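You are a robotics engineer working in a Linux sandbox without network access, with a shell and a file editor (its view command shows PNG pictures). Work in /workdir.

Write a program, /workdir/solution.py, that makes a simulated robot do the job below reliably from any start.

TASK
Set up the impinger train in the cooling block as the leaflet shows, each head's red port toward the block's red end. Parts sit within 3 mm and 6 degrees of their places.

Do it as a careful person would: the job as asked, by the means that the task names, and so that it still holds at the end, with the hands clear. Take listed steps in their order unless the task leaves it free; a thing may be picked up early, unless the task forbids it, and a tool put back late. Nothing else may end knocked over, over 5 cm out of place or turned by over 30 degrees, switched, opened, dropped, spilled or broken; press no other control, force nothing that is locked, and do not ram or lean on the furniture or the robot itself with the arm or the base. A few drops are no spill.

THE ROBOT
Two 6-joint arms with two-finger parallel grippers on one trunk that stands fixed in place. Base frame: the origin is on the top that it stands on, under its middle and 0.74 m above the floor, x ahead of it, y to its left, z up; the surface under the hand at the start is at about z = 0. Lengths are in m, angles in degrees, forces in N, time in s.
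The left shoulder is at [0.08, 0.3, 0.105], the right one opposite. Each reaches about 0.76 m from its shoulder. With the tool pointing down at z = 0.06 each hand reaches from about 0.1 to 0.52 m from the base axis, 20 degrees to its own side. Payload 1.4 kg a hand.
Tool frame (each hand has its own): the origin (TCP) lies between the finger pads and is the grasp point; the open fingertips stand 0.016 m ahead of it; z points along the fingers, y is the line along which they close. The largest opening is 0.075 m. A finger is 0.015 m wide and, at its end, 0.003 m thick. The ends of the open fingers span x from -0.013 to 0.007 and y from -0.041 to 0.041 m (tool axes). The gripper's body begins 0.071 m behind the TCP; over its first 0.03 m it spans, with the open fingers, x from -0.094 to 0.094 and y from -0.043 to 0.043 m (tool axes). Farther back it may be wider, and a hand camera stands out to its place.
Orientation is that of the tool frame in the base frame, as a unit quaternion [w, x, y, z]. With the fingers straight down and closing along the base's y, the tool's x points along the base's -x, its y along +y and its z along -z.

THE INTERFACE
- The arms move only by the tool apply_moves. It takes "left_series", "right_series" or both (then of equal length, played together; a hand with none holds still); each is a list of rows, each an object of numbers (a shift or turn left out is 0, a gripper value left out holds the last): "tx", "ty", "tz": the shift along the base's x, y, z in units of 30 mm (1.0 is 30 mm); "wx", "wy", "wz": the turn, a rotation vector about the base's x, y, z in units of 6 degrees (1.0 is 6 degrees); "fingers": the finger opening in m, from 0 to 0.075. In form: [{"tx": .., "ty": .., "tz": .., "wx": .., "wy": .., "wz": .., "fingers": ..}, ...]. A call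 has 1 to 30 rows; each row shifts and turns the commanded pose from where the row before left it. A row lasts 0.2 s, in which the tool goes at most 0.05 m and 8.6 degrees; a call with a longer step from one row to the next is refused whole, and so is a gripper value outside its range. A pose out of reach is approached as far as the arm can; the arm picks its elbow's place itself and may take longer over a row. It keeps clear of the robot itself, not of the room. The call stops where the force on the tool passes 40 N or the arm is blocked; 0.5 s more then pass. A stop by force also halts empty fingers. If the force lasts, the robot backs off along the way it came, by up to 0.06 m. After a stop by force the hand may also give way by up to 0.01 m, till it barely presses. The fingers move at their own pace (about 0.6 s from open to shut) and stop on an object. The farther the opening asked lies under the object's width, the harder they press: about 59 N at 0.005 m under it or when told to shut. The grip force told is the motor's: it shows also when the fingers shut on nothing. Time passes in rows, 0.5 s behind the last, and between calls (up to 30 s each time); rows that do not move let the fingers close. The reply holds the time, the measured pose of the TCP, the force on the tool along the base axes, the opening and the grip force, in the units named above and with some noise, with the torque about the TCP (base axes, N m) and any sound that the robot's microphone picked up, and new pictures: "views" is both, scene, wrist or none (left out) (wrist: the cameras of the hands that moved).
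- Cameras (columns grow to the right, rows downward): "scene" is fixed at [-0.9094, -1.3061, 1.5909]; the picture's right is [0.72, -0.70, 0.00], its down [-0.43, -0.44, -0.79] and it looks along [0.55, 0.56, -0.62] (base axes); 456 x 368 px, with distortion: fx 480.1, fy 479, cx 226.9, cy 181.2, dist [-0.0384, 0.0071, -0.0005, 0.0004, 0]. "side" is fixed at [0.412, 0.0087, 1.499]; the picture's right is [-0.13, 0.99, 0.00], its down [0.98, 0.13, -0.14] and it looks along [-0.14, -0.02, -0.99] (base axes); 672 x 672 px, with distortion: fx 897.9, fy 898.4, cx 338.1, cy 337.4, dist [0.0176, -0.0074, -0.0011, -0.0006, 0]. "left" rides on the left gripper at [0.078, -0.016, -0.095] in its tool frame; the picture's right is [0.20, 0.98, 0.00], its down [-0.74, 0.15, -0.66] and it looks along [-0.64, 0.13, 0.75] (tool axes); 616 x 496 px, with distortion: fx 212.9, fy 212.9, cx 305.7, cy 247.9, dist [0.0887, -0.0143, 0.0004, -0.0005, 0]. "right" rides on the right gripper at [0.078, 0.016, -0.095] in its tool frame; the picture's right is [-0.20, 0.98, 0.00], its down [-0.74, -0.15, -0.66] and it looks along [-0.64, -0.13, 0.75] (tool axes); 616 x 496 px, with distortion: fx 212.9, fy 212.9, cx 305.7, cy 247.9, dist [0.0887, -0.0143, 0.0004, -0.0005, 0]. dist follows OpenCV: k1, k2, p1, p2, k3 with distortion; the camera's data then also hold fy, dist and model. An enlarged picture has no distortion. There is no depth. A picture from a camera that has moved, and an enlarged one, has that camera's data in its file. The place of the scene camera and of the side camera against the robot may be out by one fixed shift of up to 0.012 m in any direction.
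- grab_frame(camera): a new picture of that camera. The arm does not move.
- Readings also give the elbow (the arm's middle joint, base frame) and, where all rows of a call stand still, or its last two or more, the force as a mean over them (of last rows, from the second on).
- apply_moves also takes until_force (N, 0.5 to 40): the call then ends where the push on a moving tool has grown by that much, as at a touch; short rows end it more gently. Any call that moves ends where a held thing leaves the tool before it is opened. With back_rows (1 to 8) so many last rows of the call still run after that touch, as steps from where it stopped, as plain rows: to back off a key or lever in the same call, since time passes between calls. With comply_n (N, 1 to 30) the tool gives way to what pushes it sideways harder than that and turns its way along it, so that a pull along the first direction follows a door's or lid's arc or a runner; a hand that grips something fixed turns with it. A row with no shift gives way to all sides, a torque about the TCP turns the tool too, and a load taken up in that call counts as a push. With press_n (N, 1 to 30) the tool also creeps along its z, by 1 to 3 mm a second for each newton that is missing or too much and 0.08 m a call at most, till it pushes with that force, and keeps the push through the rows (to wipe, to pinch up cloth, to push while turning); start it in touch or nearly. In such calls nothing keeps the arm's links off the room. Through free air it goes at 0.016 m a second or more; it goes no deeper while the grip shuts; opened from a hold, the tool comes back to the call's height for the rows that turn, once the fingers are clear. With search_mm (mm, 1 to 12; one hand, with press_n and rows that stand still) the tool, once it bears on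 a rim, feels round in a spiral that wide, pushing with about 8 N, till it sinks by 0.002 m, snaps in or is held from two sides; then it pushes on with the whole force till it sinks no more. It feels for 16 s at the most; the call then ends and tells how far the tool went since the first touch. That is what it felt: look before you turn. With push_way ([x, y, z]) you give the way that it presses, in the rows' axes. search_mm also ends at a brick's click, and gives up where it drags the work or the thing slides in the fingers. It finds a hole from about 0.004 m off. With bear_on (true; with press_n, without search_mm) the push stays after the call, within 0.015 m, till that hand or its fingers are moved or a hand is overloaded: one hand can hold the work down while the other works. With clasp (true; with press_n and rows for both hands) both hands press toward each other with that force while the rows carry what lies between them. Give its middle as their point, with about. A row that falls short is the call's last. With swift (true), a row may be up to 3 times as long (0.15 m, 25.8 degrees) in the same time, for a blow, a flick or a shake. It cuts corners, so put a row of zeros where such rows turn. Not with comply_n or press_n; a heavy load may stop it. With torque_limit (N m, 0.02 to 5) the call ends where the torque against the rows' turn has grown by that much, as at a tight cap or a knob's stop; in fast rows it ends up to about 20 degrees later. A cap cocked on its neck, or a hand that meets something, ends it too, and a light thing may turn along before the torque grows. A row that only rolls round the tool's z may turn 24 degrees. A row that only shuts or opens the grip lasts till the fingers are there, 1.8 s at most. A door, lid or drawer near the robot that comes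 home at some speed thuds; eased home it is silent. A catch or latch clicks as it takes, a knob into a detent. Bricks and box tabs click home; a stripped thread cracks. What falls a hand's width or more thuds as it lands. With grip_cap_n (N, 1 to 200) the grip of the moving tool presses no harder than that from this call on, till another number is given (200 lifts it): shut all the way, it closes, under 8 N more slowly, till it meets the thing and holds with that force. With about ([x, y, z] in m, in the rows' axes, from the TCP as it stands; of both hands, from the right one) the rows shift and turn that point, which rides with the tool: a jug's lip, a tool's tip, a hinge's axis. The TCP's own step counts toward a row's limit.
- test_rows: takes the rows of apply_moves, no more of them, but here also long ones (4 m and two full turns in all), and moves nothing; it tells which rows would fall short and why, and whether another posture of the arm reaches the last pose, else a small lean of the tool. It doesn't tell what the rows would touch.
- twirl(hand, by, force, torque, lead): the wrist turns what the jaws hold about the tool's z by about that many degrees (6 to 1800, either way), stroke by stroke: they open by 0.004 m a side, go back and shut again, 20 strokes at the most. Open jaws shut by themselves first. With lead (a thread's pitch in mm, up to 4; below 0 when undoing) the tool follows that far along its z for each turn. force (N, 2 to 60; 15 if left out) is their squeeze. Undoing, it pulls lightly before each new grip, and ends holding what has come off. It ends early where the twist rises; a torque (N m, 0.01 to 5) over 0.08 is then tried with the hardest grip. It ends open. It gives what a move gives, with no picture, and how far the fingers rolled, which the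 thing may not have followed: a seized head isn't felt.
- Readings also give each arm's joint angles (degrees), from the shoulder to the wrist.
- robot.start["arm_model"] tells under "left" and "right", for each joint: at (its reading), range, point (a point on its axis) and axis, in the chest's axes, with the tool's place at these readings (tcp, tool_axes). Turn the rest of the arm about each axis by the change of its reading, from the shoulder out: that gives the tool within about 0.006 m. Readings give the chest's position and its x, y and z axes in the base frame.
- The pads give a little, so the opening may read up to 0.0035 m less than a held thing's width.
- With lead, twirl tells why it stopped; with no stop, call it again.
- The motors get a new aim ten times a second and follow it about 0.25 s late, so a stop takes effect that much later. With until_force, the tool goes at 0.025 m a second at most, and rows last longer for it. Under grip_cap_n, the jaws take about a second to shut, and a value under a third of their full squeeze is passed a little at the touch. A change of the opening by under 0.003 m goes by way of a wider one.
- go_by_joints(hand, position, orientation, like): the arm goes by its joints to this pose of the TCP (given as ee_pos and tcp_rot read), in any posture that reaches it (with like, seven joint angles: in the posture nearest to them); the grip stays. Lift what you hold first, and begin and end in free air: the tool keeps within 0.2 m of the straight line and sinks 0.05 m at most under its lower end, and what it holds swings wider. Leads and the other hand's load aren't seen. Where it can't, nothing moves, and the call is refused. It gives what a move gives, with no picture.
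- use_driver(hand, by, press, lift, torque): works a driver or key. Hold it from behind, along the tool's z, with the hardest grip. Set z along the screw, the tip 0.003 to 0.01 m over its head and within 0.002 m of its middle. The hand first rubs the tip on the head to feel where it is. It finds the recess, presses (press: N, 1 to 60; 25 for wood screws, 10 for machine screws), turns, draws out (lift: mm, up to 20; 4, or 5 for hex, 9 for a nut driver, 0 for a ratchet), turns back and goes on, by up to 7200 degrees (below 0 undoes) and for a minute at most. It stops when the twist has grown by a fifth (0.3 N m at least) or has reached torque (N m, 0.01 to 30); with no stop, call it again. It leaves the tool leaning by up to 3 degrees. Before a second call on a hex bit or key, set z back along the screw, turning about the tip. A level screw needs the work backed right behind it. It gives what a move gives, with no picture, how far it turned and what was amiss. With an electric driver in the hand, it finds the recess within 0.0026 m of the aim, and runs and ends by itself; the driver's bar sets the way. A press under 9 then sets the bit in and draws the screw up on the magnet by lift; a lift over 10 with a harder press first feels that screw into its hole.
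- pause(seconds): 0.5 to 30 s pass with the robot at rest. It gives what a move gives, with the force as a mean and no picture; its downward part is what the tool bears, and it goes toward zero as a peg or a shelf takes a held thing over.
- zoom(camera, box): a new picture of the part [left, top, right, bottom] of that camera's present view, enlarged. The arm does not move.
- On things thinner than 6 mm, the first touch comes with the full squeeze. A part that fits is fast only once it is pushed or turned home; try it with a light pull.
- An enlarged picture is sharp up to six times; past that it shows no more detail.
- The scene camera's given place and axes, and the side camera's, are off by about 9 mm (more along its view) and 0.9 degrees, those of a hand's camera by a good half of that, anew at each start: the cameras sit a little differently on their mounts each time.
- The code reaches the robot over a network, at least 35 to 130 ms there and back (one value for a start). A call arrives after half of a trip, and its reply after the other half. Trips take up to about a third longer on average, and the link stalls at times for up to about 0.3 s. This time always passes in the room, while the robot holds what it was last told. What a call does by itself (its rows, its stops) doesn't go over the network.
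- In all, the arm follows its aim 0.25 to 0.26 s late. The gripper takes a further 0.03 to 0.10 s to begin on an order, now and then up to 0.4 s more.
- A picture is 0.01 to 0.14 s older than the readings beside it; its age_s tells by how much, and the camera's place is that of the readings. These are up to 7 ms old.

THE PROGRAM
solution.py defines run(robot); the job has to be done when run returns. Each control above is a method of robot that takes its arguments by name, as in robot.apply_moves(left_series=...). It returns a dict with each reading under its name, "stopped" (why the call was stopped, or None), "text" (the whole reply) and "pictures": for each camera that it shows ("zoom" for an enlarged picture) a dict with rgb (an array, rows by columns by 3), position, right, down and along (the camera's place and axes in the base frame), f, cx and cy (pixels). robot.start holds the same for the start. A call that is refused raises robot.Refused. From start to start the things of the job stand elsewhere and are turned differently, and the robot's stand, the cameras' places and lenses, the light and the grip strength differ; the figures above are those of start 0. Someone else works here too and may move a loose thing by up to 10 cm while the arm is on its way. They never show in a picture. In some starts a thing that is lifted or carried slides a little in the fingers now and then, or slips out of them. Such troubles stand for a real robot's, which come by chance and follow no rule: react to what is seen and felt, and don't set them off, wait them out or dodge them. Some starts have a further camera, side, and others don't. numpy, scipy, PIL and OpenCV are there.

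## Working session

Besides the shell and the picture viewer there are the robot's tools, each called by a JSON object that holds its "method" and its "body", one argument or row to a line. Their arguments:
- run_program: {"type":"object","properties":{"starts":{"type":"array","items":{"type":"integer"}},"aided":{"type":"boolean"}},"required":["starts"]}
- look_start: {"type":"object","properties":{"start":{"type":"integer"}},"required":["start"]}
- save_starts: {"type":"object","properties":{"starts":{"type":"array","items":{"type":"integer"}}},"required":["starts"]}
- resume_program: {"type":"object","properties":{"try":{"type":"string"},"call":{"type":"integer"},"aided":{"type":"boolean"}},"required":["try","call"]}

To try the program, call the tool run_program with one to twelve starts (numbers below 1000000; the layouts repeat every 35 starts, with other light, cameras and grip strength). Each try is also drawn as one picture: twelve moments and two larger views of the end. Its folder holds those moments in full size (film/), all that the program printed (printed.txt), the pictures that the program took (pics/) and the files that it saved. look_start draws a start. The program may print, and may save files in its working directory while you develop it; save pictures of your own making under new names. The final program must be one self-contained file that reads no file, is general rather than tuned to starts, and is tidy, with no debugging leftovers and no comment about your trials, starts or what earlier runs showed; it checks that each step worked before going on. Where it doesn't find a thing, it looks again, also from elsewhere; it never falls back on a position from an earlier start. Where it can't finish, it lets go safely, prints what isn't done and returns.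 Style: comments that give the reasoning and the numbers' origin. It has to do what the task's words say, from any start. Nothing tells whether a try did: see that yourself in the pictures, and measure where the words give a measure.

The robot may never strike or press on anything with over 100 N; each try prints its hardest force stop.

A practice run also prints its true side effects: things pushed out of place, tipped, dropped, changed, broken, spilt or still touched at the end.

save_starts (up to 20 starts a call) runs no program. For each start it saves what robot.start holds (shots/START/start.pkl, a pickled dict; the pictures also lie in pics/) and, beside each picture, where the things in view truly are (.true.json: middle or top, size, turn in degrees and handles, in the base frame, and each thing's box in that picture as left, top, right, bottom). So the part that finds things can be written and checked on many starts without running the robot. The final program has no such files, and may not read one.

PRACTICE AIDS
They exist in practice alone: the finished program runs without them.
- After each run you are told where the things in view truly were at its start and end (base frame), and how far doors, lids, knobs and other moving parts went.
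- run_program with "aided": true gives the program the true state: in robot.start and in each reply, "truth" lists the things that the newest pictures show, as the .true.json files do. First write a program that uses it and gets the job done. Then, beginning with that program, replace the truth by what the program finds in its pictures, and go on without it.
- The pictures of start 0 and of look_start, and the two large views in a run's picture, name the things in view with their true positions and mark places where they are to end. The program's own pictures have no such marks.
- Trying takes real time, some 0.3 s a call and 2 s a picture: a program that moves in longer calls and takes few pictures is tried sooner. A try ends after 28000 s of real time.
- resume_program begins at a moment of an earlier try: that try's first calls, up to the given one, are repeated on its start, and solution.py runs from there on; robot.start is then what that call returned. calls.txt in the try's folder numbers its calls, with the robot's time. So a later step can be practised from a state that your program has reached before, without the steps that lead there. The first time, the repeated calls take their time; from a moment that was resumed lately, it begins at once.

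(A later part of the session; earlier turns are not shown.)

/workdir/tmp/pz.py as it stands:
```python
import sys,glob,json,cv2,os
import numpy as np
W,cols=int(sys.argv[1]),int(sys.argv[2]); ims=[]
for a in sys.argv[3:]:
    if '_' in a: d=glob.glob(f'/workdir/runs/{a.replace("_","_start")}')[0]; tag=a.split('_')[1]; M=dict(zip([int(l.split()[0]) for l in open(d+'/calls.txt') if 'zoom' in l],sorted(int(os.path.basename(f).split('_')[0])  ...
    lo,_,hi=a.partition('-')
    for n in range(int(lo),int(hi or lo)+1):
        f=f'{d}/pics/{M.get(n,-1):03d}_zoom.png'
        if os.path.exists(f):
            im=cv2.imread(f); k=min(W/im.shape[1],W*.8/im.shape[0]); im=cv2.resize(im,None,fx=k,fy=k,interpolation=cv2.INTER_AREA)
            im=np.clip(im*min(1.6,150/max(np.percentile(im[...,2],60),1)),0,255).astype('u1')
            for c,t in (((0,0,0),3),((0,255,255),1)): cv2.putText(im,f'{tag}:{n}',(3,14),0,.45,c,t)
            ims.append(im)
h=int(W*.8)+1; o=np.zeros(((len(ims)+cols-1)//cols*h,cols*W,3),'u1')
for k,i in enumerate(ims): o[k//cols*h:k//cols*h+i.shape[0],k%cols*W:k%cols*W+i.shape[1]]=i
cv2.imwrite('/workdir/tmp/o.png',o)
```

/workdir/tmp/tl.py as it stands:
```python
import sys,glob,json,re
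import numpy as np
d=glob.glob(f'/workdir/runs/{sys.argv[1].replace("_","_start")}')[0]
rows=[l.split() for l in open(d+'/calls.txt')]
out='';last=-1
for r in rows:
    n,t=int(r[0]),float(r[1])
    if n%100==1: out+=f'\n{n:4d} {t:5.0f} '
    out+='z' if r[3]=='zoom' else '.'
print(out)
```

View /workdir/tmp/o.png

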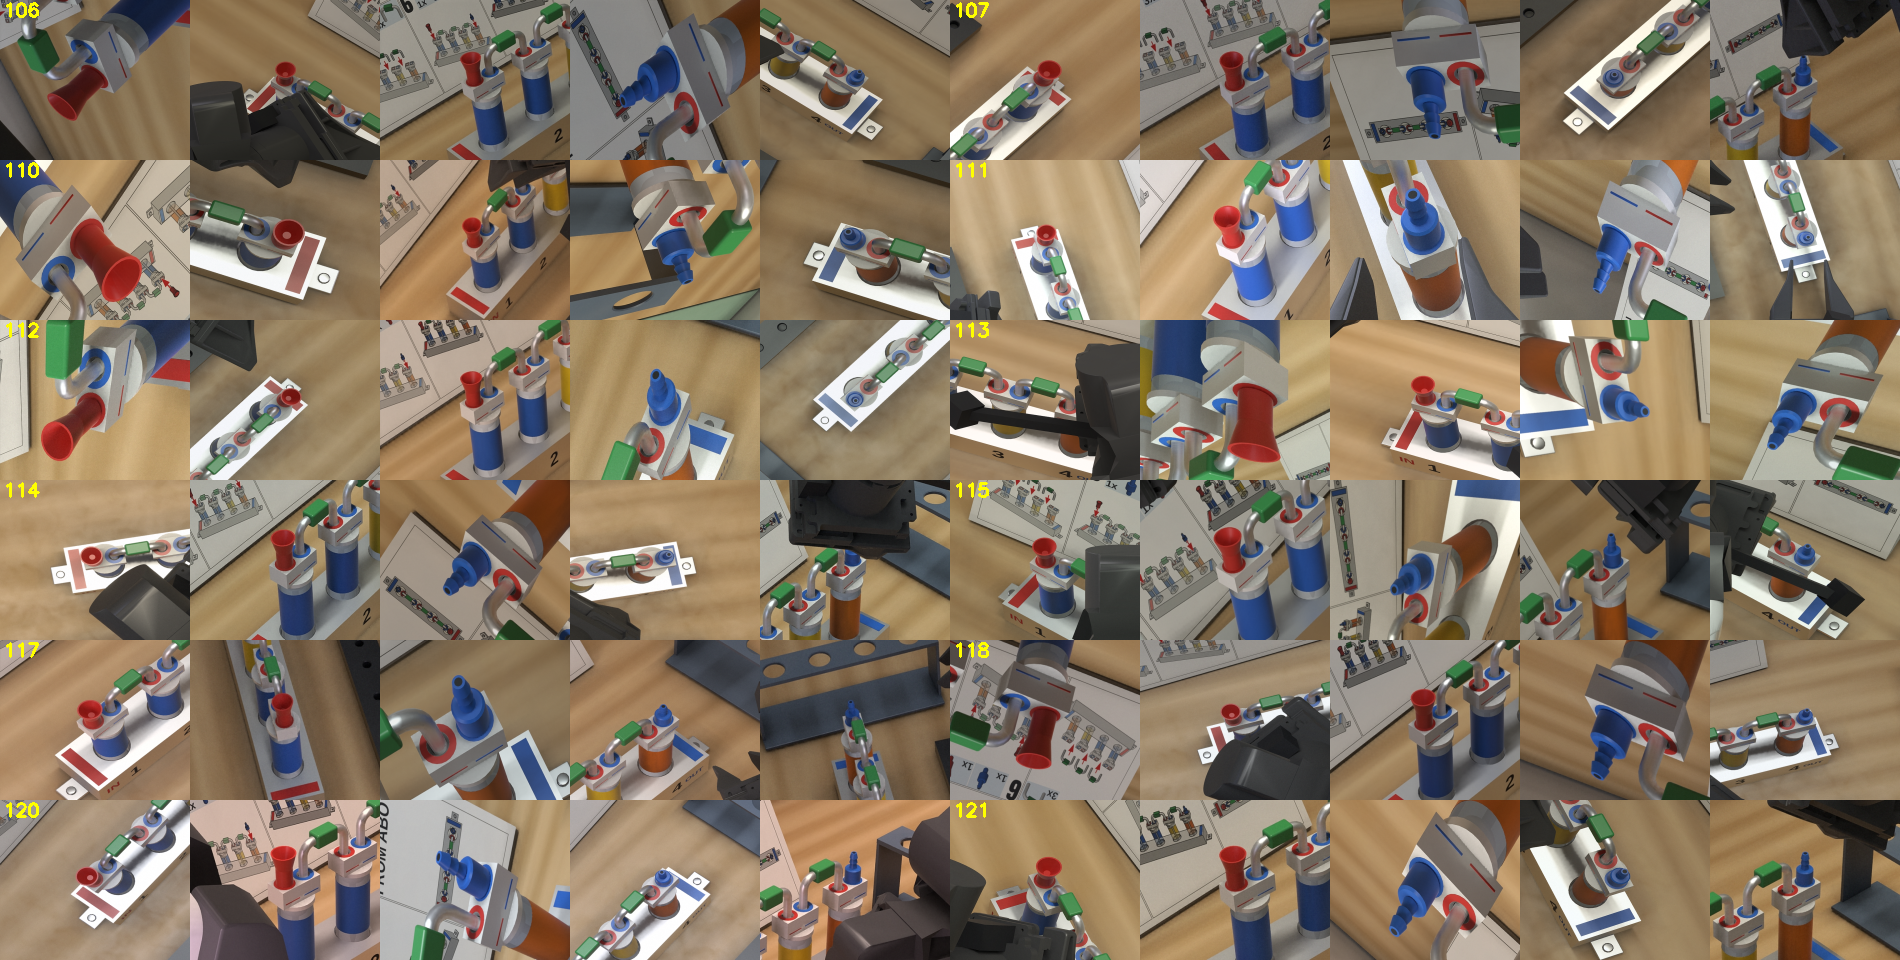

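{"method": "run_program", "body": {
  "starts": [116,122,123,124,126,128,129,133,135,136,137,138]
}}

```text
start 116: the program ran to its end; ended at 1099 s after 759 calls; force stops 0; side effects: none; picture: runs/030_start116/film.png
truly, at the start (base frame, m): impinger bottle middle [0.048, 0.114, 0.053], turned -133.0 degrees; impinger bottle middle [0.277, -0.01, 0.053], turned 94.0 degrees; impinger bottle middle [0.294, 0.204, 0.053], turned -25.0 degrees; impinger bottle middle [0.178, 0.241, 0.053], turned 129.0 degrees; impinger head middle [0.39, -0.256, 0.018], turned -23.0 degrees; impinger head middle [0.164, -0.476, 0.018], turned -20.0 degrees; impinger head middle [0.329, -0.322, 0.024], turned 65.0 degrees; impinger head middle [0.141, -0.417, 0.018], turned -180.0 degrees; bridge tube middle [0.063, -0.152, 0.024], turned -89.0 degrees; bridge tube middle [0.397, 0.055, 0.024], turned -52.0 degrees; bridge tube middle [0.427, -0.063, 0.024], turned 85.0 degrees; inlet nozzle middle [0.139, -0.117, 0.021], turned 119.0 degrees; outlet nipple middle [0.284, -0.173, 0.021], turned 56.0 degrees; head stand middle [0.289, -0.378, 0.048], turned 9.0 degrees; display board middle [0.317, 0.525, 0.007], turned -90.0 degrees; air pump middle [0.395, 0.575, 0.022], turned 0.0 degrees
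truly, at the end (base frame, m): impinger bottle middle [0.325, -0.025, 0.059], turned -44.0 degrees; impinger bottle middle [0.325, 0.045, 0.059], turned 98.0 degrees; impinger bottle middle [0.325, -0.095, 0.059], turned -135.0 degrees; impinger bottle middle [0.325, -0.165, 0.059], turned -29.0 degrees; impinger head middle [0.325, -0.026, 0.079], turned -91.0 degrees; impinger head middle [0.326, 0.045, 0.079], turned -90.0 degrees; impinger head middle [0.324, -0.095, 0.079], turned -90.0 degrees; impinger head middle [0.326, -0.165, 0.079], turned -90.0 degrees; bridge tube middle [0.325, -0.129, 0.144], turned 92.0 degrees; bridge tube middle [0.325, -0.061, 0.144], turned -91.0 degrees; bridge tube middle [0.326, 0.01, 0.144], turned 89.0 degrees; inlet nozzle middle [0.326, 0.055, 0.141], turned -157.0 degrees; outlet nipple middle [0.326, -0.175, 0.141], turned 114.0 degrees; battery cell middle [0.197, 0.535, 0.016], turned -90.0 degrees; battery cell middle [0.233, 0.535, 0.016], turned 90.0 degrees; cell block middle [0.215, 0.535, 0.011], turned -90.0 degrees
Trying again: the head has slid in the fingers.
The impinger train is set up.

start 122: the program ran to its end; ended at 1108 s after 739 calls; force stops 0; side effects: none; picture: runs/030_start122/film.png
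truly, at the start (base frame, m): impinger bottle middle [0.307, 0.422, 0.053], turned -106.0 degrees; impinger bottle middle [0.087, 0.147, 0.053], turned -21.0 degrees; impinger bottle middle [0.424, 0.414, 0.053], turned -63.0 degrees; impinger bottle middle [0.362, 0.387, 0.053], turned 173.0 degrees; impinger head middle [0.151, 0.084, 0.018], turned 96.0 degrees; impinger head middle [0.219, -0.266, 0.018], turned 81.0 degrees; impinger head middle [0.408, -0.21, 0.018], turned -84.0 degrees; impinger head middle [0.425, 0.146, 0.018], turned 12.0 degrees; bridge tube middle [0.458, -0.002, 0.024], turned 151.0 degrees; bridge tube middle [0.104, -0.151, 0.024], turned -38.0 degrees; bridge tube middle [0.304, 0.086, 0.024], turned 16.0 degrees; inlet nozzle middle [0.476, 0.054, 0.021], turned -86.0 degrees; outlet nipple middle [0.309, 0.005, 0.021], turned 141.0 degrees; head stand middle [0.394, -0.16, 0.048], turned -8.0 degrees; leaflet middle [0.611, 0.162, 0.133], turned -88.0 degrees; fittings block middle [0.25, 0.09, 0.01], turned -90.0 degrees
truly, at the end (base frame, m): impinger bottle middle [0.375, 0.195, 0.059], turned -135.0 degrees; impinger bottle middle [0.375, 0.125, 0.059], turned 6.0 degrees; impinger bottle middle [0.375, 0.055, 0.059], turned -103.0 degrees; impinger bottle middle [0.375, -0.015, 0.059], turned 88.0 degrees; impinger head middle [0.375, 0.125, 0.079], turned -90.0 degrees; impinger head middle [0.375, 0.195, 0.079], turned -89.0 degrees; impinger head middle [0.375, 0.055, 0.079], turned -90.0 degrees; impinger head middle [0.375, -0.015, 0.079], turned -89.0 degrees; bridge tube middle [0.375, 0.09, 0.144], turned 90.0 degrees; bridge tube middle [0.375, 0.159, 0.144], turned -90.0 degrees; bridge tube middle [0.375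, 0.021, 0.144], turned 89.0 degrees; inlet nozzle middle [0.375, 0.205, 0.141], turned -61.0 degrees; outlet nipple middle [0.375, -0.025, 0.141], turned -136.0 degrees; battery cell middle [0.247, 0.685, 0.016], turned -90.0 degrees; battery cell middle [0.283, 0.685, 0.016], turned 90.0 degrees; cell block middle [0.265, 0.685, 0.011], turned -90.0 degrees
The impinger train is set up.

start 123: the program ran to its end; ended at 1118 s after 753 calls; force stops 0; side effects: none; picture: runs/030_start123/film.png
truly, at the start (base frame, m): impinger bottle middle [0.254, 0.137, 0.053], turned -91.0 degrees; impinger bottle middle [0.157, 0.029, 0.053], turned 174.0 degrees; impinger bottle middle [0.401, 0.074, 0.053], turned 132.0 degrees; impinger bottle middle [0.312, 0.266, 0.053], turned -115.0 degrees; impinger head middle [0.453, -0.515, 0.018], turned -6.0 degrees; impinger head middle [0.338, -0.189, 0.056], turned 0.0 degrees; impinger head middle [0.21, -0.371, 0.018], turned -49.0 degrees; impinger head middle [0.162, -0.464, 0.018], turned 44.0 degrees; bridge tube middle [0.154, -0.34, 0.024], turned -71.0 degrees; bridge tube middle [0.495, -0.369, 0.024], turned -176.0 degrees; bridge tube middle [0.297, 0.069, 0.024], turned 45.0 degrees; inlet nozzle middle [0.324, -0.188, 0.008], turned 114.0 degrees; outlet nipple middle [0.114, -0.12, 0.021], turned 156.0 degrees; head stand middle [0.342, -0.433, 0.048], turned 2.0 degrees; display board middle [0.367, 0.425, 0.007], turned -90.0 degrees; battery cell middle [0.283, 0.435, 0.016], turned 90.0 degrees
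truly, at the end (base frame, m): impinger bottle middle [0.375, -0.125, 0.059], turned -148.0 degrees; impinger bottle middle [0.375, -0.055, 0.059], turned 172.0 degrees; impinger bottle middle [0.375, -0.195, 0.059], turned -159.0 degrees; impinger bottle middle [0.375, -0.265, 0.059], turned 150.0 degrees; impinger head middle [0.376, -0.195, 0.079], turned -90.0 degrees; impinger head middle [0.376, -0.125, 0.079], turned -90.0 degrees; impinger head middle [0.376, -0.265, 0.079], turned -90.0 degrees; impinger head middle [0.375, -0.055, 0.079], turned -91.0 degrees; bridge tube middle [0.376, -0.23, 0.144], turned -90.0 degrees; bridge tube middle [0.376, -0.161, 0.144], turned -90.0 degrees; bridge tube middle [0.375, -0.089, 0.144], turned 91.0 degrees; inlet nozzle middle [0.376, -0.044, 0.141], turned -88.0 degrees; outlet nipple middle [0.376, -0.275, 0.141], turned -163.0 degrees; battery cell middle [0.247, 0.435, 0.016], turned -90.0 degrees; battery cell middle [0.283, 0.435, 0.016], turned 90.0 degrees; cell block middle [0.265, 0.435, 0.011], turned -90.0 degrees
Trying again: the bridge lies otherwise than it seemed.
The impinger train is set up.

start 124: the program ran to its end; ended at 1257 s after 812 calls; force stops 0; side effects: none; picture: runs/030_start124/film.png
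truly, at the start (base frame, m): impinger bottle middle [0.318, 0.081, 0.053], turned 102.0 degrees; impinger bottle middle [0.393, 0.208, 0.053], turned 126.0 degrees; impinger bottle middle [0.22, 0.094, 0.053], turned 110.0 degrees; impinger bottle middle [0.455, -0.179, 0.053], turned -170.0 degrees; impinger head middle [0.334, -0.481, 0.018], turned 11.0 degrees; impinger head middle [0.54, -0.505, 0.024], turned -112.0 degrees; impinger head middle [0.563, -0.398, 0.018], turned -123.0 degrees; impinger head middle [0.411, -0.131, 0.058], turned 177.0 degrees; bridge tube middle [0.299, -0.051, 0.024], turned -105.0 degrees; bridge tube middle [0.167, -0.229, 0.024], turned -84.0 degrees; bridge tube middle [0.46, -0.057, 0.024], turned 95.0 degrees; inlet nozzle middle [0.287, -0.371, 0.021], turned 34.0 degrees; outlet nipple middle [0.417, 0.025, 0.021], turned 123.0 degrees; display board middle [0.367, 0.425, 0.007], turned -90.0 degrees; head stand middle [0.431, -0.454, 0.048], turned -7.0 degrees; battery cell middle [0.283, 0.435, 0.016], turned 90.0 degrees
truly, at the end (base frame, m): impinger bottle middle [0.375, -0.055, 0.059], turned 30.0 degrees; impinger bottle middle [0.375, -0.125, 0.059], turned 140.0 degrees; impinger bottle middle [0.375, -0.195, 0.059], turned 81.0 degrees; impinger bottle middle [0.375, -0.265, 0.059], turned 168.0 degrees; impinger head middle [0.375, -0.125, 0.079], turned -91.0 degrees; impinger head middle [0.375, -0.265, 0.079], turned -90.0 degrees; impinger head middle [0.376, -0.195, 0.079], turned -90.0 degrees; impinger head middle [0.375, -0.055, 0.079], turned -89.0 degrees; bridge tube middle [0.375, -0.091, 0.144], turned -90.0 degrees; bridge tube middle [0.376, -0.229, 0.144], turned 89.0 degrees;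 bridge tube middle [0.375, -0.16, 0.144], turned 91.0 degrees; inlet nozzle middle [0.375, -0.044, 0.141], turned 65.0 degrees; outlet nipple middle [0.375, -0.275, 0.141], turned 115.0 degrees; battery cell middle [0.247, 0.435, 0.016], turned -90.0 degrees; battery cell middle [0.283, 0.435, 0.016], turned 90.0 degrees; cell block middle [0.265, 0.435, 0.011], turned -90.0 degrees
Trying again: the head was not where it had been.
Trying again: the fingers did not close on the nipple as they should.
Trying again: the nipple was not where it had been.
The impinger train is set up.

start 126: the program ran to its end; ended at 736 s after 475 calls; force stops 0; side effects: none; picture: runs/030_start126/film.png
truly, at the start (base frame, m): impinger bottle middle [0.441, 0.392, 0.053], turned 14.0 degrees; impinger bottle middle [0.232, 0.228, 0.053], turned 45.0 degrees; impinger bottle middle [0.063, 0.088, 0.053], turned -166.0 degrees; impinger bottle middle [0.453, 0.18, 0.053], turned -48.0 degrees; impinger head middle [0.189, -0.098, 0.018], turned -168.0 degrees; impinger head middle [0.359, -0.181, 0.018], turned 82.0 degrees; impinger head middle [0.503, -0.262, 0.018], turned 95.0 degrees; impinger head middle [0.188, -0.342, 0.018], turned -1.0 degrees; bridge tube middle [0.263, 0.311, 0.024], turned 166.0 degrees; bridge tube middle [0.462, 0.088, 0.024], turned 156.0 degrees; bridge tube middle [0.327, 0.244, 0.024], turned -104.0 degrees; inlet nozzle middle [0.289, -0.197, 0.021], turned 148.0 degrees; outlet nipple middle [0.215, -0.017, 0.008], turned 86.0 degrees; head stand middle [0.346, -0.305, 0.048], turned -4.0 degrees; display board middle [0.367, 0.575, 0.007], turned -90.0 degrees; battery cell middle [0.283, 0.585, 0.016],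 turned 90.0 degrees
truly, at the end (base frame, m): impinger bottle middle [0.375, 0.095, 0.059], turned -53.0 degrees; impinger bottle middle [0.375, 0.025, 0.059], turned 0.0 degrees; impinger bottle middle [0.375, -0.045, 0.059], turned 163.0 degrees; impinger bottle middle [0.375, -0.115, 0.059], turned -55.0 degrees; impinger head middle [0.375, 0.096, 0.079], turned -90.0 degrees; impinger head middle [0.398, -0.204, 0.054], turned 66.0 degrees; impinger head middle [0.376, -0.046, 0.079], turned -90.0 degrees; impinger head middle [0.375, 0.026, 0.079], turned -90.0 degrees; bridge tube middle [0.263, 0.311, 0.024], turned 166.0 degrees; bridge tube middle [0.137, -0.026, 0.024], turned 62.0 degrees; bridge tube middle [0.327, 0.244, 0.024], turned -104.0 degrees; inlet nozzle middle [0.289, -0.197, 0.021], turned 148.0 degrees; outlet nipple middle [0.215, -0.017, 0.008], turned 86.0 degrees; fittings block middle [0.261, 0.001, 0.01], turned -92.0 degrees; battery cell middle [0.247, 0.585, 0.016], turned -90.0 degrees; battery cell middle [0.283, 0.585, 0.016], turned 90.0 degrees
Trying again: there is no place to put the head down.
Trying again: there is no place to put the head down.
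Trying again: there is no place to put the head down.
Trying again: there is no place to put the head down.
Trying again: there is no place to put the head down.
Trying again: there is no place to put the head down.
Trying again: there is no place to put the head down.
Giving up: there is no place to put the head down.
Not done: the head of step 8 is not in place; the bridge of step 9 is not in place; the bridge of step 10 is not in place; the bridge of step 11 is not in place; the nozzle of step 12 is not in place; the nipple of step 13 is not in place.

start 128: the program ran to its end; ended at 1171 s after 790 calls; force stops 0; side effects: none; picture: runs/030_start128/film.png
truly, at the start (base frame, m): impinger bottle middle [0.377, 0.215, 0.053], turned 58.0 degrees; impinger bottle middle [0.148, 0.137, 0.053], turned 111.0 degrees; impinger bottle middle [0.418, 0.151, 0.053], turned -95.0 degrees; impinger bottle middle [0.347, 0.102, 0.053], turned 5.0 degrees; impinger head middle [0.323, -0.287, 0.018], turned -123.0 degrees; impinger head middle [0.175, -0.197, 0.031], turned -112.0 degrees; impinger head middle [0.285, -0.474, 0.018], turned -98.0 degrees; impinger head middle [0.441, -0.112, 0.018], turned -18.0 degrees; bridge tube middle [0.291, 0.297, 0.024], turned 160.0 degrees; bridge tube middle [0.5, -0.319, 0.024], turned -172.0 degrees; bridge tube middle [0.328, -0.05, 0.024], turned 109.0 degrees; inlet nozzle middle [0.288, 0.116, 0.021], turned 87.0 degrees; outlet nipple middle [0.224, 0.126, 0.021], turned -160.0 degrees; head stand middle [0.335, -0.38, 0.048], turned 0.0 degrees; display board middle [0.367, 0.475, 0.007], turned -90.0 degrees; battery cell middle [0.283, 0.485, 0.016], turned 90.0 degrees
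truly, at the end (base frame, m): impinger bottle middle [0.375, -0.075, 0.059], turned 22.0 degrees; impinger bottle middle [0.375, -0.005, 0.059], turned 83.0 degrees; impinger bottle middle [0.375, -0.145, 0.059], turned -147.0 degrees; impinger bottle middle [0.375, -0.215, 0.059], turned -30.0 degrees; impinger head middle [0.375, -0.005, 0.079], turned -89.0 degrees; impinger head middle [0.375, -0.215, 0.079], turned -90.0 degrees; impinger head middle [0.376, -0.145, 0.079], turned -90.0 degrees; impinger head middle [0.375, -0.076, 0.079], turned -90.0 degrees; bridge tube middle [0.375, -0.111, 0.144], turned -89.0 degrees; bridge tube middle [0.375, -0.041, 0.144], turned -90.0 degrees; bridge tube middle [0.375, -0.18, 0.144], turned -90.0 degrees; inlet nozzle middle [0.375, 0.006, 0.141], turned 154.0 degrees; outlet nipple middle [0.375, -0.225, 0.141], turned -30.0 degrees; battery cell middle [0.247, 0.485, 0.016], turned -90.0 degrees; battery cell middle [0.283, 0.485, 0.016], turned 90.0 degrees; cell block middle [0.265, 0.485, 0.011], turned -90.0 degrees
Trying again: the fingers did not close on the nipple as they should.
Trying again: the nipple was not where it had been.
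The impinger train is set up.

start 129: the program ran to its end; ended at 1103 s after 744 calls; force stops 0; side effects: none; picture: runs/030_start129/film.png
truly, at the start (base frame, m): impinger bottle middle [0.404, 0.263, 0.053], turned -5.0 degrees; impinger bottle middle [0.112, 0.158, 0.053], turned -97.0 degrees; impinger bottle middle [0.131, 0.39, 0.053], turned 50.0 degrees; impinger bottle middle [0.414, 0.325, 0.053], turned 117.0 degrees; impinger head middle [0.522, -0.208, 0.018], turned 86.0 degrees; impinger head middle [0.154, 0.035, 0.018], turned -43.0 degrees; impinger head middle [0.464, 0.118, 0.013], turned -91.0 degrees; impinger head middle [0.341, -0.257, 0.024], turned -158.0 degrees; bridge tube middle [0.459, -0.077, 0.024], turned -113.0 degrees; bridge tube middle [0.297, 0.236, 0.024], turned 102.0 degrees; bridge tube middle [0.313, 0.024, 0.024], turned -164.0 degrees; inlet nozzle middle [0.301, -0.111, 0.021], turned -76.0 degrees; outlet nipple middle [0.342, 0.509, 0.021], turned -117.0 degrees; head stand middle [0.359, -0.205, 0.048], turned 12.0 degrees; leaflet middle [0.579, 0.2, 0.133], turned -96.0 degrees; fittings block middle [0.25, 0.09, 0.01], turned -90.0 degrees
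truly, at the end (base frame, m): impinger bottle middle [0.375, 0.195, 0.059], turned -53.0 degrees; impinger bottle middle [0.375, 0.125, 0.059], turned -81.0 degrees; impinger bottle middle [0.375, 0.055, 0.059], turned -73.0 degrees; impinger bottle middle [0.375, -0.015, 0.059], turned 86.0 degrees; impinger head middle [0.376, 0.055, 0.079], turned -91.0 degrees; impinger head middle [0.376, 0.125, 0.079], turned -90.0 degrees; impinger head middle [0.375, 0.195, 0.079], turned -90.0 degrees; impinger head middle [0.376, -0.015, 0.079], turned -91.0 degrees; bridge tube middle [0.376, 0.019, 0.144], turned -90.0 degrees; bridge tube middle [0.376, 0.16, 0.144], turned 90.0 degrees; bridge tube middle [0.376, 0.089, 0.144], turned -90.0 degrees; inlet nozzle middle [0.376, 0.205, 0.141], turned -133.0 degrees; outlet nipple middle [0.376, -0.026, 0.141], turned -167.0 degrees; battery cell middle [0.283, 0.685, 0.016], turned 90.0 degrees; cell block middle [0.265, 0.685, 0.011], turned -90.0 degrees; display board middle [0.367, 0.675, 0.007], turned -90.0 degrees
Trying again: the head was not where it had been.
The impinger train is set up.

start 133: the program ran to its end; ended at 1133 s after 787 calls; force stops 0; side effects: none; picture: runs/030_start133/film.png
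truly, at the start (base frame, m): impinger bottle middle [0.235, 0.395, 0.053], turned -25.0 degrees; impinger bottle middle [0.221, 0.228, 0.053], turned 156.0 degrees; impinger bottle middle [0.468, 0.309, 0.053], turned -82.0 degrees; impinger bottle middle [0.526, 0.319, 0.053], turned -159.0 degrees; impinger head middle [0.345, -0.399, 0.012], turned -150.0 degrees; impinger head middle [0.537, -0.006, 0.045], turned 120.0 degrees; impinger head middle [0.485, -0.075, 0.018], turned -60.0 degrees; impinger head middle [0.475, 0.022, 0.031], turned -59.0 degrees; bridge tube middle [0.134, -0.174, 0.024], turned -171.0 degrees; bridge tube middle [0.145, 0.028, 0.024], turned 35.0 degrees; bridge tube middle [0.467, -0.228, 0.024], turned 127.0 degrees; inlet nozzle middle [0.301, -0.004, 0.021], turned 97.0 degrees; outlet nipple middle [0.324, 0.218, 0.021], turned -170.0 degrees; head stand middle [0.404, -0.321, 0.048], turned -6.0 degrees; display board middle [0.367, 0.575, 0.007], turned -90.0 degrees; battery cell middle [0.283, 0.585, 0.016], turned 90.0 degrees
truly, at the end (base frame, m): impinger bottle middle [0.375, 0.095, 0.059], turned -103.0 degrees; impinger bottle middle [0.375, 0.025, 0.059], turned 137.0 degrees; impinger bottle middle [0.375, -0.045, 0.059], turned -118.0 degrees; impinger bottle middle [0.375, -0.115, 0.059], turned 159.0 degrees; impinger head middle [0.375, -0.114, 0.079], turned -90.0 degrees; impinger head middle [0.375, 0.095, 0.079], turned -90.0 degrees; impinger head middle [0.375, 0.024, 0.079], turned -90.0 degrees; impinger head middle [0.376, -0.045, 0.079], turned -90.0 degrees; bridge tube middle [0.375, -0.011, 0.144], turned -89.0 degrees; bridge tube middle [0.376, 0.06, 0.144], turned 89.0 degrees; bridge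 tube middle [0.375, -0.079, 0.144], turned 89.0 degrees; inlet nozzle middle [0.375, 0.105, 0.141], turned 104.0 degrees; outlet nipple middle [0.375, -0.124, 0.141], turned -147.0 degrees; battery cell middle [0.247, 0.585, 0.016], turned -90.0 degrees; battery cell middle [0.283, 0.585, 0.016], turned 90.0 degrees; cell block middle [0.265, 0.585, 0.011], turned -90.0 degrees
The impinger train is set up.

start 135: the program ran to its end; ended at 329 s after 179 calls; force stops 0; side effects: im bridge2 is still touched; picture: runs/030_start135/film.png
truly, at the start (base frame, m): impinger bottle middle [0.231, 0.16, 0.053], turned 135.0 degrees; impinger bottle middle [0.273, 0.091, 0.053], turned -136.0 degrees; impinger bottle middle [0.455, 0.163, 0.053], turned -126.0 degrees; impinger bottle middle [0.485, -0.044, 0.053], turned 49.0 degrees; impinger head middle [0.306, -0.223, 0.018], turned -2.0 degrees; impinger head middle [0.377, -0.418, 0.018], turned 101.0 degrees; impinger head middle [0.133, -0.554, 0.018], turned 41.0 degrees; impinger head middle [0.452, -0.268, 0.018], turned -13.0 degrees; bridge tube middle [0.429, 0.037, 0.024], turned 72.0 degrees; bridge tube middle [0.118, 0.002, 0.024], turned 88.0 degrees; bridge tube middle [0.44, -0.337, 0.024], turned 165.0 degrees; inlet nozzle middle [0.141, -0.245, 0.021], turned 111.0 degrees; outlet nipple middle [0.117, -0.085, 0.021], turned -30.0 degrees; display board middle [0.367, 0.375, 0.007], turned -90.0 degrees; air pump middle [0.445, 0.425, 0.022], turned 0.0 degrees; battery cell middle [0.283, 0.385, 0.016], turned 90.0 degrees
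truly, at the end (base frame, m): impinger bottle middle [0.231, 0.16, 0.053], turned 135.0 degrees; impinger bottle middle [0.273, 0.093, 0.053], turned -141.0 degrees; impinger bottle middle [0.455, 0.163, 0.053], turned -126.0 degrees; impinger bottle middle [0.485, -0.044, 0.053], turned 49.0 degrees; impinger head middle [0.306, -0.223, 0.018], turned -2.0 degrees; impinger head middle [0.377, -0.418, 0.018], turned 101.0 degrees; impinger head middle [0.133, -0.554, 0.018], turned 41.0 degrees; impinger head middle [0.452, -0.268, 0.018], turned -13.0 degrees; bridge tube middle [0.429, 0.037, 0.024], turned 72.0 degrees; bridge tube middle [0.118, 0.002, 0.024], turned 88.0 degrees; bridge tube middle [0.179, 0.005, 0.035], turned 130.0 degrees; inlet nozzle middle [0.141, -0.245, 0.021], turned 111.0 degrees; outlet nipple middle [0.117, -0.085, 0.021], turned -30.0 degrees; fittings block middle [0.249, -0.21, 0.01], turned -90.0 degrees; battery cell middle [0.247, 0.385, 0.016], turned -90.0 degrees; battery cell middle [0.283, 0.385, 0.016], turned 90.0 degrees
Trying again: the bridge has slid in the fingers.
Trying again: the bridge has slid in the fingers.
Trying again: something holds the right hand back.
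Trying again: something holds the right hand back.
Trying again: something holds the right hand back.
Trying again: something holds the right hand back.
Trying again: there is no place to put the bridge down.
Trying again: something holds the right hand back.
Trying again: something holds the right hand back.
Trying again: something holds the right hand back.
Trying again: something holds the right hand back.
Trying again: something holds the right hand back.
Trying again: something holds the right hand back.
Giving up: something holds the right hand back.
Not done: the blue bottle of step 1 is not in place; the blue bottle of step 2 is not in place; the yellow bottle of step 3 is not in place; the orange bottle of step 4 is not in place; the head of step 5 is not in place; the head of step 6 is not in place; the head of step 7 is not in place; the head of step 8 is not in place; the bridge of step 9 is not in place; the bridge of step 10 is not in place; the bridge of step 11 is not in place; the nozzle of step 12 is not in place; the nipple of step 13 is not in place.

start 136: the program ran to its end; ended at 1285 s after 826 calls; force stops 0; side effects: none; picture: runs/030_start136/film.png
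truly, at the start (base frame, m): impinger bottle middle [0.232, 0.187, 0.053], turned 1.0 degrees; impinger bottle middle [0.148, 0.207, 0.053], turned -113.0 degrees; impinger bottle middle [0.195, 0.295, 0.053], turned 32.0 degrees; impinger bottle middle [0.396, -0.078, 0.053], turned -107.0 degrees; impinger head middle [0.315, -0.435, 0.018], turned -2.0 degrees; impinger head middle [0.462, -0.413, 0.018], turned -39.0 degrees; impinger head middle [0.419, -0.192, 0.018], turned -9.0 degrees; impinger head middle [0.417, -0.018, 0.054], turned 146.0 degrees; bridge tube middle [0.093, -0.118, 0.024], turned -109.0 degrees; bridge tube middle [0.258, -0.03, 0.006], turned -44.0 degrees; bridge tube middle [0.096, 0.059, 0.024], turned 154.0 degrees; inlet nozzle middle [0.371, 0.041, 0.021], turned 142.0 degrees; outlet nipple middle [0.26, 0.09, 0.021], turned -40.0 degrees; head stand middle [0.318, -0.362, 0.048], turned 14.0 degrees; leaflet middle [0.56, -0.084, 0.133], turned -90.0 degrees; display board middle [0.317, 0.525, 0.007], turned -90.0 degrees
truly, at the end (base frame, m): impinger bottle middle [0.325, 0.045, 0.059], turned -41.0 degrees; impinger bottle middle [0.325, -0.025, 0.059], turned -163.0 degrees; impinger bottle middle [0.325, -0.095, 0.059], turned -117.0 degrees; impinger bottle middle [0.325, -0.165, 0.059], turned -156.0 degrees; impinger head middle [0.325, -0.165, 0.079], turned -90.0 degrees; impinger head middle [0.324, -0.025, 0.079], turned -90.0 degrees; impinger head middle [0.325, 0.044, 0.079], turned -91.0 degrees; impinger head middle [0.325, -0.095, 0.079], turned -89.0 degrees; bridge tube middle [0.325, 0.009, 0.144], turned -90.0 degrees; bridge tube middle [0.325, -0.129, 0.144], turned 90.0 degrees; bridge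 tube middle [0.324, -0.059, 0.144], turned 90.0 degrees; inlet nozzle middle [0.325, 0.054, 0.141], turned 146.0 degrees; outlet nipple middle [0.325, -0.175, 0.141], turned -44.0 degrees; battery cell middle [0.197, 0.535, 0.016], turned -90.0 degrees; battery cell middle [0.233, 0.535, 0.016], turned 90.0 degrees; cell block middle [0.215, 0.535, 0.011], turned -90.0 degrees
Trying again: the right arm was stopped: stopped in row 8 (right hand): the held thing left the tool; the commanded pose is now the measured one.
The impinger train is set up.

start 137: the program ran to its end; ended at 1356 s after 874 calls; force stops 0; side effects: none; picture: runs/030_start137/film.png
truly, at the start (base frame, m): impinger bottle middle [0.178, 0.087, 0.053], turned -111.0 degrees; impinger bottle middle [0.299, 0.061, 0.053], turned -178.0 degrees; impinger bottle middle [0.101, 0.015, 0.053], turned -155.0 degrees; impinger bottle middle [0.477, 0.163, 0.053], turned 48.0 degrees; impinger head middle [0.387, -0.523, 0.018], turned 47.0 degrees; impinger head middle [0.469, -0.443, 0.018], turned 104.0 degrees; impinger head middle [0.427, -0.191, 0.018], turned 167.0 degrees; impinger head middle [0.534, -0.619, 0.018], turned 22.0 degrees; bridge tube middle [0.467, -0.128, 0.024], turned 130.0 degrees; bridge tube middle [0.241, -0.179, 0.027], turned -140.0 degrees; bridge tube middle [0.159, -0.303, 0.024], turned 48.0 degrees; inlet nozzle middle [0.487, -0.25, 0.021], turned 143.0 degrees; outlet nipple middle [0.349, 0.058, 0.021], turned -77.0 degrees; display board middle [0.367, 0.375, 0.007], turned -90.0 degrees; air pump middle [0.445, 0.425, 0.022], turned 0.0 degrees; battery cell middle [0.283, 0.385, 0.016], turned 90.0 degrees
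truly, at the end (base frame, m): impinger bottle middle [0.375, -0.105, 0.059], turned 168.0 degrees; impinger bottle middle [0.375, -0.175, 0.059], turned 141.0 degrees; impinger bottle middle [0.375, -0.245, 0.059], turned 141.0 degrees; impinger bottle middle [0.375, -0.315, 0.059], turned -53.0 degrees; impinger head middle [0.376, -0.245, 0.079], turned -90.0 degrees; impinger head middle [0.375, -0.316, 0.079], turned -90.0 degrees; impinger head middle [0.375, -0.106, 0.079], turned -90.0 degrees; impinger head middle [0.375, -0.175, 0.079], turned -90.0 degrees; bridge tube middle [0.376, -0.211, 0.144], turned -89.0 degrees; bridge tube middle [0.375, -0.141, 0.144], turned -90.0 degrees; bridge tube middle [0.376, -0.281, 0.144], turned -90.0 degrees; inlet nozzle middle [0.375, -0.095, 0.141], turned -97.0 degrees; outlet nipple middle [0.375, -0.326, 0.141], turned -31.0 degrees; battery cell middle [0.247, 0.385, 0.016], turned -90.0 degrees; battery cell middle [0.283, 0.385, 0.016], turned 90.0 degrees; cell block middle [0.265, 0.385, 0.011], turned -90.0 degrees
Trying again: the right arm was stopped: stopped in row 8 (right hand): the held thing left the tool; the commanded pose is now the measured one.
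Trying again: the bridge lies otherwise than it seemed.
The impinger train is set up.

start 138: the program ran to its end; ended at 1065 s after 696 calls; force stops 0; side effects: none; picture: runs/030_start138/film.png
truly, at the start (base frame, m): impinger bottle middle [0.152, -0.095, 0.053], turned -135.0 degrees; impinger bottle middle [0.273, 0.062, 0.053], turned -35.0 degrees; impinger bottle middle [0.423, 0.068, 0.053], turned -52.0 degrees; impinger bottle middle [0.443, -0.243, 0.053], turned 159.0 degrees; impinger head middle [0.468, -0.054, 0.024], turned -86.0 degrees; impinger head middle [0.153, -0.398, 0.018], turned 139.0 degrees; impinger head middle [0.323, -0.291, 0.033], turned -108.0 degrees; impinger head middle [0.327, -0.279, 0.031], turned -10.0 degrees; bridge tube middle [0.32, -0.191, 0.024], turned -117.0 degrees; bridge tube middle [0.079, -0.066, 0.024], turned 38.0 degrees; bridge tube middle [0.311, -0.013, 0.024], turned 84.0 degrees; inlet nozzle middle [0.514, -0.498, 0.021], turned -133.0 degrees; outlet nipple middle [0.298, -0.056, 0.008], turned -99.0 degrees; display board middle [0.367, 0.425, 0.007], turned -90.0 degrees; head stand middle [0.305, -0.461, 0.048], turned -3.0 degrees; battery cell middle [0.283, 0.435, 0.016], turned 90.0 degrees
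truly, at the end (base frame, m): impinger bottle middle [0.375, -0.055, 0.059], turned -151.0 degrees; impinger bottle middle [0.375, -0.125, 0.059], turned -66.0 degrees; impinger bottle middle [0.375, -0.195, 0.059], turned -29.0 degrees; impinger bottle middle [0.375, -0.265, 0.059], turned 166.0 degrees; impinger head middle [0.376, -0.125, 0.079], turned -89.0 degrees; impinger head middle [0.375, -0.055, 0.079], turned -90.0 degrees; impinger head middle [0.375, -0.195, 0.079], turned -91.0 degrees; impinger head middle [0.376, -0.264, 0.079], turned -89.0 degrees; bridge tube middle [0.376, -0.161, 0.144], turned -91.0 degrees; bridge tube middle [0.375, -0.23, 0.144], turned -89.0 degrees; bridge tube middle [0.375, -0.089, 0.144], turned 90.0 degrees; inlet nozzle middle [0.376, -0.044, 0.141], turned -79.0 degrees; outlet nipple middle [0.376, -0.275, 0.141], turned 36.0 degrees; head stand middle [0.305, -0.461, 0.048], turned -3.0 degrees; battery cell middle [0.247, 0.435, 0.016], turned -90.0 degrees; battery cell middle [0.283, 0.435, 0.016], turned 90.0 degrees
The impinger train is set up.
```

```bash
cd /workdir; python3 tmp/tl.py 030_135;  python3 tmp/tl.py 030_126; python3 tmp/pz.py 320 5 030_135 100-179
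```

```text
   1     2 ....zz.z.z.z.z.z.z.z.z.z.z.z.z.z.zzzzzzzzzzzzzzzz.z..z.z.z..z.z.z.z.z.zzzz.z.zzzzzzz.z.z.z.zzzz.z.z.
 101   157 zz.z.zzz.....z..z.z.z....z....z..z.....z...z...z....z...z...z...z....z...z...z.

   1     1 ....zz.z.z.z.z.z.z.z.z.z.z.z.z.z.zzzzzzzzzzzzzzzz.z.z.z..z.z...z.z.z.z..zzzz.z.zzzzzz.z.z.z.zzz.zzzz
 101   156 .z.zz.........z.z.........z.zz........z.zzzz....zz......zz.zz......z..zzz.......zz......zz..zz......
 201   294 ..z.zzzz....zzz......zzz.z......z..zzz....zz.....zz.z.......z.z......z.z.....z..zzzz.......zzz..zzz.
 301   429 .....zzz..zz.............zz..zz......z..z.....z...zz......z.z.....zz..zz.....zzz..z.........zz.zz...
 401   600 .....z.z......z..zz.....z.z.....zzz......zzz..zz...........z.zzz......z....
```

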